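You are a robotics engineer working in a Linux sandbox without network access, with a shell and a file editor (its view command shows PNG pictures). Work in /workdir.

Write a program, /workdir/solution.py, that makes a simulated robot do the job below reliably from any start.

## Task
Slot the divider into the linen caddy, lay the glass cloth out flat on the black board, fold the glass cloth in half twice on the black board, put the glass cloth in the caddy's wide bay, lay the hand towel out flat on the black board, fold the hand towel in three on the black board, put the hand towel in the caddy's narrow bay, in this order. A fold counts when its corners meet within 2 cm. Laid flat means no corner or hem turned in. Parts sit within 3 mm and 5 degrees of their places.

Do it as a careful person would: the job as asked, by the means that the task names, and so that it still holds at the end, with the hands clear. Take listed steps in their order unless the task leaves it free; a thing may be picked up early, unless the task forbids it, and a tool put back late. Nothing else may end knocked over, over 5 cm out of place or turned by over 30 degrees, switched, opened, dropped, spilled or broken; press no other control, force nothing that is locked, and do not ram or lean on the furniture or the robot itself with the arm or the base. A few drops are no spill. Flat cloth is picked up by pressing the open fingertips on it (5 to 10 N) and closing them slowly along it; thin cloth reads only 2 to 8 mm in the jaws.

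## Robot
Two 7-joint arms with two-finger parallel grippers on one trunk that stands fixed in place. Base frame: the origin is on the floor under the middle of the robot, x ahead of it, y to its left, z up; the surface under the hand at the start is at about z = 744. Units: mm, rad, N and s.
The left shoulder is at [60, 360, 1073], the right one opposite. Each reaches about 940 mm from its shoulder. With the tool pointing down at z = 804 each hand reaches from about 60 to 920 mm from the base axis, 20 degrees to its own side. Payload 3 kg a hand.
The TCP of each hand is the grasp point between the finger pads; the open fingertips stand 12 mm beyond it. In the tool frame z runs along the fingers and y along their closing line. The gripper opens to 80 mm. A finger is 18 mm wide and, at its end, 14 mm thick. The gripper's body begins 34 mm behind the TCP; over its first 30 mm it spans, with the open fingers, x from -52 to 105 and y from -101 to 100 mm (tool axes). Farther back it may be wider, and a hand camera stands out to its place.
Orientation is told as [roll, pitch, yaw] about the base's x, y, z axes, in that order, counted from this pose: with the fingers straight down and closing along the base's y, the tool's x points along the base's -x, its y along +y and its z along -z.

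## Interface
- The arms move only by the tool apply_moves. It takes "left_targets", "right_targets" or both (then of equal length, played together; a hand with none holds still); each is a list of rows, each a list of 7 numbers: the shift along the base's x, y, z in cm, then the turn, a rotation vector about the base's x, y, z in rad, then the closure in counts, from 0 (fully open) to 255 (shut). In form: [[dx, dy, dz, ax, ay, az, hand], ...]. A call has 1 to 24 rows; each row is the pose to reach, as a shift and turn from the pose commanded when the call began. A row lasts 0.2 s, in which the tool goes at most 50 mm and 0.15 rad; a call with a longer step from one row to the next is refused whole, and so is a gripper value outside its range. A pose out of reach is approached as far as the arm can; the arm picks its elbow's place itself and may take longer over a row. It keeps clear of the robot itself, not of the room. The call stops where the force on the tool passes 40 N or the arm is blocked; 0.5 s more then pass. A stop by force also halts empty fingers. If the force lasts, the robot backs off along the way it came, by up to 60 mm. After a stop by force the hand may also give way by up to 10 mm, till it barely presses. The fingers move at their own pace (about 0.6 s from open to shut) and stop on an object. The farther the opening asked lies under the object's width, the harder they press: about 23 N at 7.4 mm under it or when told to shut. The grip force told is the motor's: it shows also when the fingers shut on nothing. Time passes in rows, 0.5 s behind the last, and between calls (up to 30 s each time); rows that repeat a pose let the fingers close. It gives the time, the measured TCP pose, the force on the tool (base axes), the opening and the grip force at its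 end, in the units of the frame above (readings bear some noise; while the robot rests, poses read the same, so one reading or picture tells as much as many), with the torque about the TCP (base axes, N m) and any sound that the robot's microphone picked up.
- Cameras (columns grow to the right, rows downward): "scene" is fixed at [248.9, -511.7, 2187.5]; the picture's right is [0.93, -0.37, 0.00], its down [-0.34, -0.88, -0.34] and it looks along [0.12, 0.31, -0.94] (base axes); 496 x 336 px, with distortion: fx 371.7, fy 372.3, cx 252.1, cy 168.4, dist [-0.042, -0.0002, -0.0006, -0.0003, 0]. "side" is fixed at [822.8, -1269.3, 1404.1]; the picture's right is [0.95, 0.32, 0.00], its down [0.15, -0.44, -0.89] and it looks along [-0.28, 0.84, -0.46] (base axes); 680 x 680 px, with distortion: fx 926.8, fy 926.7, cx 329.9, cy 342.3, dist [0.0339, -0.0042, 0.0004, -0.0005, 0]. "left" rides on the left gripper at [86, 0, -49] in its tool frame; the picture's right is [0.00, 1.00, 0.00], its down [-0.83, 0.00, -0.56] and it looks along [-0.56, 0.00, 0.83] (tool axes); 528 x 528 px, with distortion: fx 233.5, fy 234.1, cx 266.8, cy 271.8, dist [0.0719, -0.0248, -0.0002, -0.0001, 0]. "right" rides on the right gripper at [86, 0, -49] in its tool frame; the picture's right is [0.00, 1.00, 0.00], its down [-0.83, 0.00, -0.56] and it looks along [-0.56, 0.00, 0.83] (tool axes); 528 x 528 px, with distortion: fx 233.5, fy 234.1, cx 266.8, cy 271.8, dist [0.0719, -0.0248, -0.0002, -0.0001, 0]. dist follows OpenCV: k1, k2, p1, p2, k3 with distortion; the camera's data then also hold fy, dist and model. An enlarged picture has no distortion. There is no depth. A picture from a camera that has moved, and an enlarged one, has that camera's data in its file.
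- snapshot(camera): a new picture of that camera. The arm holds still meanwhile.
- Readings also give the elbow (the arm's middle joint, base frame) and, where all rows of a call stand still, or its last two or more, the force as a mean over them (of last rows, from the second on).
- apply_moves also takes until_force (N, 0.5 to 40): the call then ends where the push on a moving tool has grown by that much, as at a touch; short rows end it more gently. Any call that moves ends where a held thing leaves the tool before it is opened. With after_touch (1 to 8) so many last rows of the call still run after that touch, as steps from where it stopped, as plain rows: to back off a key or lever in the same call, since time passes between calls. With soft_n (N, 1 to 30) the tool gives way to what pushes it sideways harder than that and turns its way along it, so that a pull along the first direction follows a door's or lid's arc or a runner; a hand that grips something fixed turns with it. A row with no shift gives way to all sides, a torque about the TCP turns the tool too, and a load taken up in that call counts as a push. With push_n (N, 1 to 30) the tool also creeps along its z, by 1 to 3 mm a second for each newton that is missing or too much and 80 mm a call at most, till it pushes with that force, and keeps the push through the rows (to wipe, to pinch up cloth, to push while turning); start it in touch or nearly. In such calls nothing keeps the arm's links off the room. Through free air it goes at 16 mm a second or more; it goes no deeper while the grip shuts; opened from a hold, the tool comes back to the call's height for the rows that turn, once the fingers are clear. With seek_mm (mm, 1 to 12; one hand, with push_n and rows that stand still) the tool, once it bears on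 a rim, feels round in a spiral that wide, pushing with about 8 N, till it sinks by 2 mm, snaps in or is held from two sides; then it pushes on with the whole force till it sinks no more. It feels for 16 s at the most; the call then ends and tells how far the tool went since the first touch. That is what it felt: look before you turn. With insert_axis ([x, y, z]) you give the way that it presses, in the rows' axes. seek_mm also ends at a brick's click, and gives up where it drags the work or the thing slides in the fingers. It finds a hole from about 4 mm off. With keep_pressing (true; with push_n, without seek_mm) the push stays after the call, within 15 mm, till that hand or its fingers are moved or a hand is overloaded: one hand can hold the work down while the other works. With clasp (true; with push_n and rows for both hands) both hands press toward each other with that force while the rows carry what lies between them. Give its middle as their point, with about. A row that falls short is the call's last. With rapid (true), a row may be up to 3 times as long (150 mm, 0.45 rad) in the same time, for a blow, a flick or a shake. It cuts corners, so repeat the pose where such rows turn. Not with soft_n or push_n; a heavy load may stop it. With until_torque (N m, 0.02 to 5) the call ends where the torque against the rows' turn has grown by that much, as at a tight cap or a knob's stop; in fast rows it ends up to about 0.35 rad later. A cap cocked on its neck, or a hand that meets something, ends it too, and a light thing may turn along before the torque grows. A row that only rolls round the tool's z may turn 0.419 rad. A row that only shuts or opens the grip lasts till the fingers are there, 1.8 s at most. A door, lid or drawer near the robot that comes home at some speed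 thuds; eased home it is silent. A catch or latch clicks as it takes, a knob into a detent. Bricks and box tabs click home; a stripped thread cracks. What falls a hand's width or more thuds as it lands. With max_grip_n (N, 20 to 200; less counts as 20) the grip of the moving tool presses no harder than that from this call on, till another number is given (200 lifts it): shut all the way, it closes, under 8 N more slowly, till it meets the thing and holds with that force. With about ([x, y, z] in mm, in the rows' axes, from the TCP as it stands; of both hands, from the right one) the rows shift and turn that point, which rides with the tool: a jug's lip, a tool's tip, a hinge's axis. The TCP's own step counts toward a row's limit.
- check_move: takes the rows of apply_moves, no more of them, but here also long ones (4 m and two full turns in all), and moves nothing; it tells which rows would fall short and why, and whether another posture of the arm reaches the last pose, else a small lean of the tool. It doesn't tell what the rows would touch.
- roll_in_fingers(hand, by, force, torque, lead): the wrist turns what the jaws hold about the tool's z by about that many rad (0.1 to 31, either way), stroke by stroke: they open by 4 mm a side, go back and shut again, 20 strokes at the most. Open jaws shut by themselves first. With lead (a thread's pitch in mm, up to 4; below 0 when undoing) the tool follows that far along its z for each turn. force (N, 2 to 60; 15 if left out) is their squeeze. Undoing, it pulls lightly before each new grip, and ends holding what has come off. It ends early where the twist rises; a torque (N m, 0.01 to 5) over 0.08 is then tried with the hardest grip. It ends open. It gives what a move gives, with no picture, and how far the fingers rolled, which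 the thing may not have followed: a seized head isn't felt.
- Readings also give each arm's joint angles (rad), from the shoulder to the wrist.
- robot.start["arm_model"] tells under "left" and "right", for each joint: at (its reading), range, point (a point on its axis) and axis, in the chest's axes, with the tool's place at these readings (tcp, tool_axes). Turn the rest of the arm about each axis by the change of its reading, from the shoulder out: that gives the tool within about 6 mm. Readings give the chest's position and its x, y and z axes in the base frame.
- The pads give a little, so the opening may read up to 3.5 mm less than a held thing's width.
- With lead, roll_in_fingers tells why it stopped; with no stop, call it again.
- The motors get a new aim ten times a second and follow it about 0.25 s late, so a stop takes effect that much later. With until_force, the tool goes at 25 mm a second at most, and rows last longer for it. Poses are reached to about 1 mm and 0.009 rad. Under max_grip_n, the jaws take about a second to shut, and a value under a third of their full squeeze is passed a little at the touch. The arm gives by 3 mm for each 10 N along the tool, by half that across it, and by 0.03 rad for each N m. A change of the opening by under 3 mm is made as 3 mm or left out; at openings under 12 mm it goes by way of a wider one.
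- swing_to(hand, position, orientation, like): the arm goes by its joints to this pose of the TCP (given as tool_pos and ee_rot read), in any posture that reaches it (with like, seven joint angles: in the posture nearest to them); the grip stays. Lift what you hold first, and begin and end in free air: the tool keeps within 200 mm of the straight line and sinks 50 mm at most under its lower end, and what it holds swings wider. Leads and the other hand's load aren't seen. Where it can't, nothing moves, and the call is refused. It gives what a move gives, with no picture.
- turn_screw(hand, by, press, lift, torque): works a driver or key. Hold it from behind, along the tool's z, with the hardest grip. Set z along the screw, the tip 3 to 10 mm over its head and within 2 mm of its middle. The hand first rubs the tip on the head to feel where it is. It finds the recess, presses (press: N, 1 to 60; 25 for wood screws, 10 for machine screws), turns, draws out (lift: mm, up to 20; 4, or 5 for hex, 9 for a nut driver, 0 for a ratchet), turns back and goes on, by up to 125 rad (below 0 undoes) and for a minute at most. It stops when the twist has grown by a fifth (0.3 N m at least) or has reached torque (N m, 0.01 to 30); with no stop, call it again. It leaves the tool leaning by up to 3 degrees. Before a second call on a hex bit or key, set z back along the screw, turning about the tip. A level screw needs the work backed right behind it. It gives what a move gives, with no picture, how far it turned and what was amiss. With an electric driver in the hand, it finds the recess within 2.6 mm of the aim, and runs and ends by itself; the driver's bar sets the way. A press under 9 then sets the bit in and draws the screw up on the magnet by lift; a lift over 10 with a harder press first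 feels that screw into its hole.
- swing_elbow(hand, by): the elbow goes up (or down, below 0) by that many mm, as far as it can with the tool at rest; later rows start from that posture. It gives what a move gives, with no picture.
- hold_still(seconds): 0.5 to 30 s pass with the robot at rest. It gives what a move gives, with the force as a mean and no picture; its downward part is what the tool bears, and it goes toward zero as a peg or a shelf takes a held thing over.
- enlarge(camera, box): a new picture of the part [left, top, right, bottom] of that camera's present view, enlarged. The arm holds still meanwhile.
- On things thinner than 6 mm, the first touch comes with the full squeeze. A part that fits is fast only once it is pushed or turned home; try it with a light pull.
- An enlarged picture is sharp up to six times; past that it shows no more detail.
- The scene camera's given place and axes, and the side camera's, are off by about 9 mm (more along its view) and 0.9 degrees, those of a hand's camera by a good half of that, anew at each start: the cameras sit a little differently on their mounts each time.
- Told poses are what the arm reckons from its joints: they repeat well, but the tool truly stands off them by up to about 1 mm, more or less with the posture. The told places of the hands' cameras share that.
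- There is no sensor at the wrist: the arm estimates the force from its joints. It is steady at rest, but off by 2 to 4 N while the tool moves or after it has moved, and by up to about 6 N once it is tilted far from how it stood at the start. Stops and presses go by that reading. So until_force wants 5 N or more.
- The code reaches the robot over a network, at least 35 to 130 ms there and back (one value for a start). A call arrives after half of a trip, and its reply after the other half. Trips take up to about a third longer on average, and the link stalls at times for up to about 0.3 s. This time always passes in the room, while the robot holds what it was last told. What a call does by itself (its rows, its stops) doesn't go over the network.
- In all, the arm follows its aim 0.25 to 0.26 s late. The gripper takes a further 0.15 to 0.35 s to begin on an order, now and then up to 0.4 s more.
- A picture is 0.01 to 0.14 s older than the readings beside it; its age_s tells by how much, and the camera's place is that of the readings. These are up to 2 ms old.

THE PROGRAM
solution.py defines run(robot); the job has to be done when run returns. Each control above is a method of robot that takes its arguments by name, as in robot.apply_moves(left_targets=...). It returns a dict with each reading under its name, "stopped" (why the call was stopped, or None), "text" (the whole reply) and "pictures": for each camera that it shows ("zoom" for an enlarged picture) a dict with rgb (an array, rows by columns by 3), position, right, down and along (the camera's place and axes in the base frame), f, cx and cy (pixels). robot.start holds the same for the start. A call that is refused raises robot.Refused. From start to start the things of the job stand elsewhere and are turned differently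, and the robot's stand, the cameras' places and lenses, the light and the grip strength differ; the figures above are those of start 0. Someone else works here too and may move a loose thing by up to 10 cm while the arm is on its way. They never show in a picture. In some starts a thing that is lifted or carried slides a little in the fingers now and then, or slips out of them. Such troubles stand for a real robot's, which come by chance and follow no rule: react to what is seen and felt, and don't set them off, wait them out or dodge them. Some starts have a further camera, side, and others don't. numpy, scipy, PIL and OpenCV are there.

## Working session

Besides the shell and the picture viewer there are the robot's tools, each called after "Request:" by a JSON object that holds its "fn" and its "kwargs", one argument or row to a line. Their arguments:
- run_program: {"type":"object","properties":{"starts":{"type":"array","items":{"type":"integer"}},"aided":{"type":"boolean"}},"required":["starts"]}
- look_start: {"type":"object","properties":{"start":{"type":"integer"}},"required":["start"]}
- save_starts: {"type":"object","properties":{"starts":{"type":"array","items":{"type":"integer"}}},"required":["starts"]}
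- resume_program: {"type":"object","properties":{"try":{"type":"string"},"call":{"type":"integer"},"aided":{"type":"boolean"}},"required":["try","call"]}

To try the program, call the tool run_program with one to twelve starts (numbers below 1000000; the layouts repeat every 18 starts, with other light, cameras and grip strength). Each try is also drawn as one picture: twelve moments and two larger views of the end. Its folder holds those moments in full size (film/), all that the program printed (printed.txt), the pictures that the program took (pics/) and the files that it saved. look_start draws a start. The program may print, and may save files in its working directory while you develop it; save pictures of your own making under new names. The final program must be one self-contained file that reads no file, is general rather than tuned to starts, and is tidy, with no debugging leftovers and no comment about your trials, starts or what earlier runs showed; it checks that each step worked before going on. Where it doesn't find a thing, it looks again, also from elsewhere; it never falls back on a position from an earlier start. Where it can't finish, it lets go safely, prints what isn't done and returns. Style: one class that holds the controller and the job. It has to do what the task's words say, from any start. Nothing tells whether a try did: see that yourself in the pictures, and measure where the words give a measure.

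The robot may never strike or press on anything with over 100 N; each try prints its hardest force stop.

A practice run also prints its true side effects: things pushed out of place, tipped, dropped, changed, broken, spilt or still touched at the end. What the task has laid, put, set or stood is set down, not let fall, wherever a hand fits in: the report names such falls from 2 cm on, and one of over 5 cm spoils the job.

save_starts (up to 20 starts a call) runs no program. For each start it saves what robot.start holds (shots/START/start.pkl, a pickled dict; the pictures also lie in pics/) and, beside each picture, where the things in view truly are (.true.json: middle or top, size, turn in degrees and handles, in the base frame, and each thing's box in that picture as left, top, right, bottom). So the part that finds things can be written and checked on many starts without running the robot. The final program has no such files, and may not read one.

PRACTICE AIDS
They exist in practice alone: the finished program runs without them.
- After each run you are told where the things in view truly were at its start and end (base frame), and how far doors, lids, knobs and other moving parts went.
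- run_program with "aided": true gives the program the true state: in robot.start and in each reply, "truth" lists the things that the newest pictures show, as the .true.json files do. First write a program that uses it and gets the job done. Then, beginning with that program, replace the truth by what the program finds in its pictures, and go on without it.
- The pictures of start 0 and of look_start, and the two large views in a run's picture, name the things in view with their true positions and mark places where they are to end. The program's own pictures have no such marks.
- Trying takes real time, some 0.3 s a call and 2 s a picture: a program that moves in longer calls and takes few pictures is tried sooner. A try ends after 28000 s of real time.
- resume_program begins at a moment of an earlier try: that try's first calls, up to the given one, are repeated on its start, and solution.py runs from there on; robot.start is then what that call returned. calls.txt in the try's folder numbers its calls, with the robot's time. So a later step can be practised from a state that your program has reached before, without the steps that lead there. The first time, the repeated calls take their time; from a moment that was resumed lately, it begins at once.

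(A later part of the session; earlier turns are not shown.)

Request:
{"fn": "run_program", "kwargs": {
  "starts": [108,109,111,112,113,114,116,118,121,122,123,124],
  "aided": true
}}

```text
start 108: the program ran to its end; ended at 1124 s after 667 calls; force stops 0; side effects: none; picture: runs/102_start108/film.png
truly, at the start (base frame, mm): divider middle [645.0, -396.0, 766.0], turned 7.0 degrees; glass cloth middle [469.0, 423.0, 774.0], its own corners [[475.0, 414.0, 741.0], [467.0, 313.0, 750.0], [530.0, 410.0, 741.0], [394.0, 489.0, 741.0]], 13% lying open; black board top [525.0, 28.0, 744.0], turned -90.0 degrees; caddy's wide bay top [430.0, -486.0, 746.0], turned -90.0 degrees; hand towel middle [700.0, 366.0, 762.0], its own corners [[729.0, 361.0, 743.0], [747.0, 269.0, 770.0], [781.0, 346.0, 762.0], [716.0, 499.0, 747.0]], 31% lying open; caddy's narrow bay top [430.0, -301.0, 746.0], turned -90.0 degrees; linen caddy middle [430.0, -405.0, 767.0], turned -90.0 degrees
truly, at the end (base frame, mm): divider middle [429.0, -381.0, 772.0], turned -90.0 degrees; glass cloth middle [454.0, -483.0, 751.0], its own corners [[551.0, -565.0, 747.0], [559.0, -559.0, 747.0], [557.0, -550.0, 751.0], [553.0, -555.0, 747.0]], 26% lying open; black board top [525.0, 28.0, 744.0], turned -90.0 degrees; caddy's wide bay top [428.0, -485.0, 746.0], turned -90.0 degrees; hand towel middle [439.0, -288.0, 757.0], its own corners [[548.0, -234.0, 774.0], [309.0, -262.0, 752.0], [330.0, -359.0, 765.0], [566.0, -320.0, 776.0]], 32% lying open; caddy's narrow bay top [428.0, -300.0, 746.0], turned -90.0 degrees; linen caddy middle [428.0, -404.0, 767.0], turned -90.0 degrees

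start 109: the program ran to its end; ended at 738 s after 411 calls; force stops 0; side effects: none; picture: runs/102_start109/film.png
truly, at the start (base frame, mm): divider middle [819.0, -449.0, 766.0], turned -4.0 degrees; glass cloth middle [584.0, 359.0, 769.0], its own corners [[599.0, 344.0, 741.0], [591.0, 248.0, 748.0], [627.0, 354.0, 741.0], [517.0, 497.0, 741.0]], 17% lying open; black board top [675.0, -22.0, 744.0], turned -90.0 degrees; caddy's wide bay top [580.0, -536.0, 746.0], turned -90.0 degrees; hand towel middle [802.0, 304.0, 761.0], its own corners [[829.0, 296.0, 743.0], [851.0, 204.0, 771.0], [877.0, 267.0, 758.0], [822.0, 449.0, 749.0]], 32% lying open; caddy's narrow bay top [580.0, -351.0, 746.0], turned -90.0 degrees; linen caddy middle [580.0, -455.0, 767.0], turned -90.0 degrees
truly, at the end (base frame, mm): divider middle [583.0, -431.0, 772.0], turned -90.0 degrees; glass cloth middle [546.0, -529.0, 753.0], its own corners [[457.0, -603.0, 747.0], [439.0, -606.0, 759.0], [445.0, -606.0, 747.0], [459.0, -588.0, 749.0]], 25% lying open; black board top [675.0, -22.0, 744.0], turned -90.0 degrees; caddy's wide bay top [582.0, -535.0, 746.0], turned -90.0 degrees; hand towel middle [564.0, -339.0, 756.0], its own corners [[683.0, -400.0, 768.0], [445.0, -395.0, 774.0], [447.0, -284.0, 767.0], [689.0, -304.0, 756.0]], 34% lying open; caddy's narrow bay top [582.0, -350.0, 746.0], turned -90.0 degrees; linen caddy middle [582.0, -454.0, 767.0], turned -90.0 degrees

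start 111: the program ran to its end; ended at 1282 s after 667 calls; force stops 1, the hardest at 40 N; side effects: linen glass cloth is still touched; picture: runs/102_start111/film.png
truly, at the start (base frame, mm): divider middle [766.0, -662.0, 766.0], turned 17.0 degrees; glass cloth middle [536.0, 72.0, 767.0], its own corners [[537.0, 55.0, 741.0], [525.0, -35.0, 741.0], [593.0, 70.0, 741.0], [522.0, 232.0, 741.0]], 22% lying open; black board top [625.0, -272.0, 744.0], turned -90.0 degrees; caddy's wide bay top [530.0, -786.0, 746.0], turned -90.0 degrees; hand towel middle [787.0, 94.0, 760.0], its own corners [[818.0, 95.0, 743.0], [868.0, 21.0, 772.0], [872.0, 62.0, 761.0], [744.0, 236.0, 749.0]], 31% lying open; caddy's narrow bay top [530.0, -601.0, 746.0], turned -90.0 degrees; linen caddy middle [530.0, -705.0, 767.0], turned -90.0 degrees
truly, at the end (base frame, mm): divider middle [528.0, -682.0, 772.0], turned 90.0 degrees; glass cloth middle [588.0, -198.0, 840.0], its own corners [[573.0, -117.0, 780.0], [599.0, -115.0, 746.0], [583.0, -121.0, 745.0], [587.0, -112.0, 805.0]], 11% lying open; black board top [625.0, -272.0, 744.0], turned -90.0 degrees; caddy's wide bay top [527.0, -787.0, 746.0], turned -90.0 degrees; hand towel middle [787.0, 94.0, 760.0], its own corners [[818.0, 95.0, 743.0], [868.0, 21.0, 772.0], [872.0, 62.0, 761.0], [744.0, 236.0, 749.0]], 31% lying open; caddy's narrow bay top [528.0, -602.0, 746.0], turned -90.0 degrees

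start 112: the program ran to its end; ended at 730 s after 420 calls; force stops 3, the hardest at 40 N; side effects: none; picture: runs/102_start112/film.png
truly, at the start (base frame, mm): divider middle [677.0, -633.0, 766.0], turned -24.0 degrees; glass cloth middle [413.0, 121.0, 767.0], its own corners [[418.0, 93.0, 745.0], [396.0, 17.0, 745.0], [463.0, 129.0, 741.0], [436.0, 281.0, 741.0]], 20% lying open; black board top [525.0, -222.0, 744.0], turned -90.0 degrees; caddy's wide bay top [430.0, -736.0, 746.0], turned -90.0 degrees; hand towel middle [636.0, 142.0, 761.0], its own corners [[659.0, 127.0, 743.0], [646.0, 34.0, 772.0], [691.0, 70.0, 756.0], [705.0, 256.0, 749.0]], 30% lying open; caddy's narrow bay top [430.0, -551.0, 746.0], turned -90.0 degrees; linen caddy middle [430.0, -655.0, 767.0], turned -90.0 degrees
truly, at the end (base frame, mm): divider middle [429.0, -633.0, 772.0], turned -90.0 degrees; glass cloth middle [458.0, -739.0, 751.0], its own corners [[556.0, -668.0, 747.0], [555.0, -657.0, 754.0], [551.0, -674.0, 755.0], [554.0, -666.0, 747.0]], 26% lying open; black board top [525.0, -222.0, 744.0], turned -90.0 degrees; caddy's wide bay top [429.0, -737.0, 746.0], turned -90.0 degrees; hand towel middle [448.0, -549.0, 757.0], its own corners [[558.0, -493.0, 758.0], [338.0, -504.0, 749.0], [331.0, -597.0, 770.0], [571.0, -588.0, 763.0]], 33% lying open; caddy's narrow bay top [429.0, -552.0, 746.0], turned -90.0 degrees; linen caddy middle [429.0, -656.0, 767.0], turned -90.0 degrees

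start 113: the program ran to its end; ended at 1262 s after 718 calls; force stops 2, the hardest at 40 N; side effects: none; picture: runs/102_start113/film.png
truly, at the start (base frame, mm): divider middle [681.0, -437.0, 766.0], turned 3.0 degrees; glass cloth middle [505.0, 351.0, 768.0], its own corners [[517.0, 324.0, 745.0], [472.0, 247.0, 745.0], [569.0, 341.0, 741.0], [565.0, 498.0, 743.0]], 15% lying open; black board top [575.0, -22.0, 744.0], turned -90.0 degrees; caddy's wide bay top [480.0, -536.0, 746.0], turned -90.0 degrees; hand towel middle [737.0, 348.0, 757.0], its own corners [[763.0, 328.0, 743.0], [731.0, 230.0, 763.0], [806.0, 263.0, 750.0], [815.0, 477.0, 748.0]], 37% lying open; caddy's narrow bay top [480.0, -351.0, 746.0], turned -90.0 degrees; linen caddy middle [480.0, -455.0, 767.0], turned -90.0 degrees
truly, at the end (base frame, mm): divider middle [481.0, -434.0, 772.0], turned -90.0 degrees; glass cloth middle [578.0, -23.0, 748.0], its own corners [[669.0, 54.0, 752.0], [669.0, 66.0, 753.0], [666.0, 67.0, 753.0], [676.0, 58.0, 749.0]], 26% lying open; black board top [575.0, -22.0, 744.0], turned -90.0 degrees; caddy's wide bay top [481.0, -537.0, 746.0], turned -90.0 degrees; hand towel middle [737.0, 347.0, 757.0], its own corners [[763.0, 328.0, 743.0], [729.0, 225.0, 756.0], [807.0, 263.0, 751.0], [815.0, 477.0, 748.0]], 38% lying open; caddy's narrow bay top [481.0, -352.0, 746.0], turned -90.0 degrees

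start 114: the program ran to its end; ended at 1305 s after 750 calls; force stops 3, the hardest at 40 N; side effects: linen hand towel is still touched; picture: runs/102_start114/film.png
truly, at the start (base frame, mm): divider middle [829.0, -372.0, 766.0], turned 25.0 degrees; glass cloth middle [477.0, 387.0, 768.0], its own corners [[490.0, 366.0, 741.0], [478.0, 276.0, 747.0], [532.0, 379.0, 741.0], [437.0, 478.0, 778.0]], 15% lying open; black board top [625.0, 28.0, 744.0], turned -90.0 degrees; caddy's wide bay top [530.0, -486.0, 746.0], turned -90.0 degrees; hand towel middle [790.0, 422.0, 760.0], its own corners [[817.0, 403.0, 743.0], [775.0, 311.0, 765.0], [831.0, 356.0, 760.0], [867.0, 541.0, 749.0]], 31% lying open; caddy's narrow bay top [530.0, -301.0, 746.0], turned -90.0 degrees; linen caddy middle [530.0, -405.0, 767.0], turned -90.0 degrees
truly, at the end (base frame, mm): divider middle [533.0, -382.0, 772.0], turned -90.0 degrees; glass cloth middle [500.0, -493.0, 754.0], its own corners [[444.0, -405.0, 763.0], [438.0, -408.0, 757.0], [419.0, -413.0, 748.0], [424.0, -411.0, 750.0]], 23% lying open; black board top [625.0, 28.0, 744.0], turned -90.0 degrees; caddy's wide bay top [532.0, -486.0, 746.0], turned -90.0 degrees; hand towel middle [556.0, 45.0, 752.0], its own corners [[435.0, 102.0, 747.0], [589.0, 256.0, 770.0], [515.0, -32.0, 747.0], [657.0, -147.0, 748.0]], 56% lying open; caddy's narrow bay top [532.0, -301.0, 746.0], turned -90.0 degrees

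start 116: the program ran to its end; ended at 740 s after 414 calls; force stops 0; side effects: none; picture: runs/102_start116/film.png
truly, at the start (base frame, mm): divider middle [725.0, -734.0, 766.0], turned -3.0 degrees; glass cloth middle [487.0, 71.0, 767.0], its own corners [[503.0, 39.0, 741.0], [466.0, -34.0, 741.0], [548.0, 44.0, 741.0], [466.0, 146.0, 741.0]], 13% lying open; black board top [575.0, -322.0, 744.0], turned -90.0 degrees; caddy's wide bay top [480.0, -836.0, 746.0], turned -90.0 degrees; hand towel middle [747.0, 57.0, 762.0], its own corners [[773.0, 48.0, 743.0], [792.0, -41.0, 771.0], [820.0, 15.0, 763.0], [746.0, 189.0, 745.0]], 27% lying open; caddy's narrow bay top [480.0, -651.0, 746.0], turned -90.0 degrees
truly, at the end (base frame, mm): divider middle [473.0, -734.0, 772.0], turned -90.0 degrees; glass cloth middle [448.0, -843.0, 751.0], its own corners [[350.0, -765.0, 748.0], [349.0, -766.0, 759.0], [349.0, -779.0, 751.0], [352.0, -766.0, 747.0]], 25% lying open; black board top [575.0, -322.0, 744.0], turned -90.0 degrees; caddy's wide bay top [472.0, -838.0, 746.0], turned -90.0 degrees; hand towel middle [473.0, -658.0, 756.0], its own corners [[596.0, -720.0, 760.0], [353.0, -705.0, 772.0], [356.0, -601.0, 757.0], [596.0, -617.0, 758.0]], 34% lying open; caddy's narrow bay top [472.0, -653.0, 746.0], turned -90.0 degrees; linen caddy middle [472.0, -757.0, 767.0], turned -90.0 degrees

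start 118: the program ran to its end; ended at 1378 s after 808 calls; force stops 2, the hardest at 40 N; side effects: none; picture: runs/102_start118/film.png
truly, at the start (base frame, mm): divider middle [689.0, -471.0, 766.0], turned 0.0 degrees; glass cloth middle [434.0, 329.0, 771.0], its own corners [[458.0, 302.0, 741.0], [445.0, 220.0, 763.0], [493.0, 317.0, 741.0], [393.0, 435.0, 741.0]], 13% lying open; black board top [525.0, -72.0, 744.0], turned -90.0 degrees; caddy's wide bay top [430.0, -586.0, 746.0], turned -90.0 degrees; hand towel middle [696.0, 296.0, 757.0], its own corners [[728.0, 293.0, 743.0], [760.0, 194.0, 759.0], [804.0, 276.0, 756.0], [662.0, 448.0, 748.0]], 36% lying open; caddy's narrow bay top [430.0, -401.0, 746.0], turned -90.0 degrees; linen caddy middle [430.0, -505.0, 767.0], turned -90.0 degrees
truly, at the end (base frame, mm): divider middle [430.0, -486.0, 772.0], turned -90.0 degrees; glass cloth middle [469.0, -595.0, 753.0], its own corners [[570.0, -646.0, 754.0], [571.0, -643.0, 747.0], [572.0, -645.0, 748.0], [572.0, -660.0, 750.0]], 24% lying open; black board top [525.0, -72.0, 744.0], turned -90.0 degrees; caddy's wide bay top [429.0, -590.0, 746.0], turned -90.0 degrees; hand towel middle [415.0, -418.0, 756.0], its own corners [[293.0, -353.0, 764.0], [539.0, -377.0, 760.0], [527.0, -468.0, 781.0], [296.0, -452.0, 757.0]], 33% lying open; caddy's narrow bay top [429.0, -405.0, 746.0], turned -90.0 degrees; linen caddy middle [429.0, -509.0, 767.0], turned -90.0 degrees

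start 121: the program ran to its end; ended at 776 s after 440 calls; force stops 1, the hardest at 40 N; side effects: none; picture: runs/102_start121/film.png
truly, at the start (base frame, mm): divider middle [717.0, -423.0, 766.0], turned -5.0 degrees; glass cloth middle [501.0, 411.0, 766.0], its own corners [[510.0, 368.0, 743.0], [467.0, 310.0, 745.0], [572.0, 381.0, 741.0], [553.0, 566.0, 741.0]], 16% lying open; black board top [625.0, 28.0, 744.0], turned -90.0 degrees; caddy's wide bay top [530.0, -486.0, 746.0], turned -90.0 degrees; hand towel middle [792.0, 446.0, 762.0], its own corners [[819.0, 442.0, 743.0], [852.0, 359.0, 777.0], [871.0, 434.0, 757.0], [811.0, 569.0, 745.0]], 30% lying open; caddy's narrow bay top [530.0, -301.0, 746.0], turned -90.0 degrees; linen caddy middle [530.0, -405.0, 767.0], turned -90.0 degrees
truly, at the end (base frame, mm): divider middle [535.0, -380.0, 772.0], turned -90.0 degrees; glass cloth middle [516.0, -483.0, 752.0], its own corners [[415.0, -549.0, 749.0], [417.0, -551.0, 757.0], [412.0, -531.0, 747.0], [415.0, -551.0, 748.0]], 25% lying open; black board top [625.0, 28.0, 744.0], turned -90.0 degrees; caddy's wide bay top [534.0, -484.0, 746.0], turned -90.0 degrees; hand towel middle [551.0, -296.0, 756.0], its own corners [[428.0, -352.0, 762.0], [667.0, -353.0, 760.0], [673.0, -241.0, 757.0], [435.0, -256.0, 755.0]], 35% lying open; caddy's narrow bay top [534.0, -299.0, 746.0], turned -90.0 degrees; linen caddy middle [534.0, -403.0, 767.0], turned -90.0 degrees

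start 122: the program ran to its end; ended at 1222 s after 708 calls; force stops 1, the hardest at 54 N; side effects: none; picture: runs/102_start122/film.png
truly, at the start (base frame, mm): divider middle [633.0, -755.0, 766.0], turned -12.0 degrees; glass cloth middle [349.0, 2.0, 770.0], its own corners [[364.0, -18.0, 741.0], [325.0, -104.0, 746.0], [396.0, -36.0, 748.0], [324.0, 135.0, 741.0]], 14% lying open; black board top [525.0, -372.0, 744.0], turned -90.0 degrees; caddy's wide bay top [430.0, -886.0, 746.0], turned -90.0 degrees; hand towel middle [681.0, 52.0, 761.0], its own corners [[706.0, 40.0, 743.0], [715.0, -52.0, 774.0], [757.0, 6.0, 755.0], [732.0, 156.0, 743.0]], 29% lying open; caddy's narrow bay top [430.0, -701.0, 746.0], turned -90.0 degrees; linen caddy middle [430.0, -805.0, 767.0], turned -90.0 degrees
truly, at the end (base frame, mm): divider middle [431.0, -783.0, 772.0], turned -90.0 degrees; glass cloth middle [468.0, -885.0, 753.0], its own corners [[574.0, -950.0, 753.0], [567.0, -946.0, 750.0], [565.0, -954.0, 750.0], [561.0, -961.0, 751.0]], 25% lying open; black board top [525.0, -372.0, 744.0], turned -90.0 degrees; caddy's wide bay top [430.0, -887.0, 746.0], turned -90.0 degrees; hand towel middle [433.0, -690.0, 757.0], its own corners [[530.0, -644.0, 776.0], [298.0, -672.0, 756.0], [337.0, -771.0, 761.0], [565.0, -735.0, 756.0]], 35% lying open; caddy's narrow bay top [430.0, -702.0, 746.0], turned -90.0 degrees; linen caddy middle [430.0, -806.0, 767.0], turned -90.0 degrees

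start 123: the program ran to its end; ended at 1344 s after 807 calls; force stops 0; side effects: none; picture: runs/102_start123/film.png
truly, at the start (base frame, mm): divider middle [804.0, -633.0, 766.0], turned -20.0 degrees; glass cloth middle [531.0, 175.0, 768.0], its own corners [[547.0, 149.0, 741.0], [544.0, 69.0, 761.0], [598.0, 175.0, 741.0], [450.0, 273.0, 741.0]], 14% lying open; black board top [625.0, -222.0, 744.0], turned -90.0 degrees; caddy's wide bay top [530.0, -736.0, 746.0], turned -90.0 degrees; hand towel middle [808.0, 130.0, 761.0], its own corners [[830.0, 113.0, 743.0], [801.0, 19.0, 768.0], [858.0, 46.0, 752.0], [887.0, 229.0, 749.0]], 30% lying open; caddy's narrow bay top [530.0, -551.0, 746.0], turned -90.0 degrees; linen caddy middle [530.0, -655.0, 767.0], turned -90.0 degrees
truly, at the end (base frame, mm): divider middle [521.0, -632.0, 772.0], turned -90.0 degrees; glass cloth middle [489.0, -739.0, 752.0], its own corners [[379.0, -685.0, 755.0], [393.0, -672.0, 747.0], [387.0, -678.0, 748.0], [392.0, -666.0, 749.0]], 26% lying open; black board top [625.0, -222.0, 744.0], turned -90.0 degrees; caddy's wide bay top [521.0, -736.0, 746.0], turned -90.0 degrees; hand towel middle [524.0, -542.0, 757.0], its own corners [[415.0, -479.0, 794.0], [643.0, -505.0, 768.0], [631.0, -607.0, 758.0], [403.0, -575.0, 757.0]], 33% lying open; caddy's narrow bay top [520.0, -551.0, 746.0], turned -90.0 degrees; linen caddy middle [521.0, -655.0, 767.0], turned -90.0 degrees

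start 124: the program ran to its end; ended at 869 s after 497 calls; force stops 0; side effects: none; picture: runs/102_start124/film.png
truly, at the start (base frame, mm): divider middle [708.0, -669.0, 766.0], turned -3.0 degrees; glass cloth middle [409.0, 72.0, 764.0], its own corners [[424.0, 48.0, 741.0], [439.0, -32.0, 768.0], [468.0, 49.0, 741.0], [388.0, 166.0, 741.0]], 14% lying open; black board top [525.0, -272.0, 744.0], turned -90.0 degrees; caddy's wide bay top [430.0, -786.0, 746.0], turned -90.0 degrees; hand towel middle [669.0, 137.0, 760.0], its own corners [[690.0, 123.0, 743.0], [689.0, 28.0, 772.0], [748.0, 72.0, 748.0], [715.0, 274.0, 749.0]], 32% lying open; caddy's narrow bay top [430.0, -601.0, 746.0], turned -90.0 degrees; linen caddy middle [430.0, -705.0, 767.0], turned -90.0 degrees
truly, at the end (base frame, mm): divider middle [431.0, -682.0, 772.0], turned -90.0 degrees; glass cloth middle [473.0, -781.0, 755.0], its own corners [[570.0, -736.0, 748.0], [572.0, -744.0, 748.0], [575.0, -738.0, 747.0], [568.0, -731.0, 781.0]], 22% lying open; black board top [525.0, -272.0, 744.0], turned -90.0 degrees; caddy's wide bay top [430.0, -786.0, 746.0], turned -90.0 degrees; hand towel middle [420.0, -598.0, 756.0], its own corners [[303.0, -534.0, 770.0], [537.0, -555.0, 766.0], [541.0, -656.0, 756.0], [299.0, -637.0, 760.0]], 34% lying open; caddy's narrow bay top [430.0, -601.0, 746.0], turned -90.0 degrees; linen caddy middle [430.0, -705.0, 767.0], turned -90.0 degrees
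```

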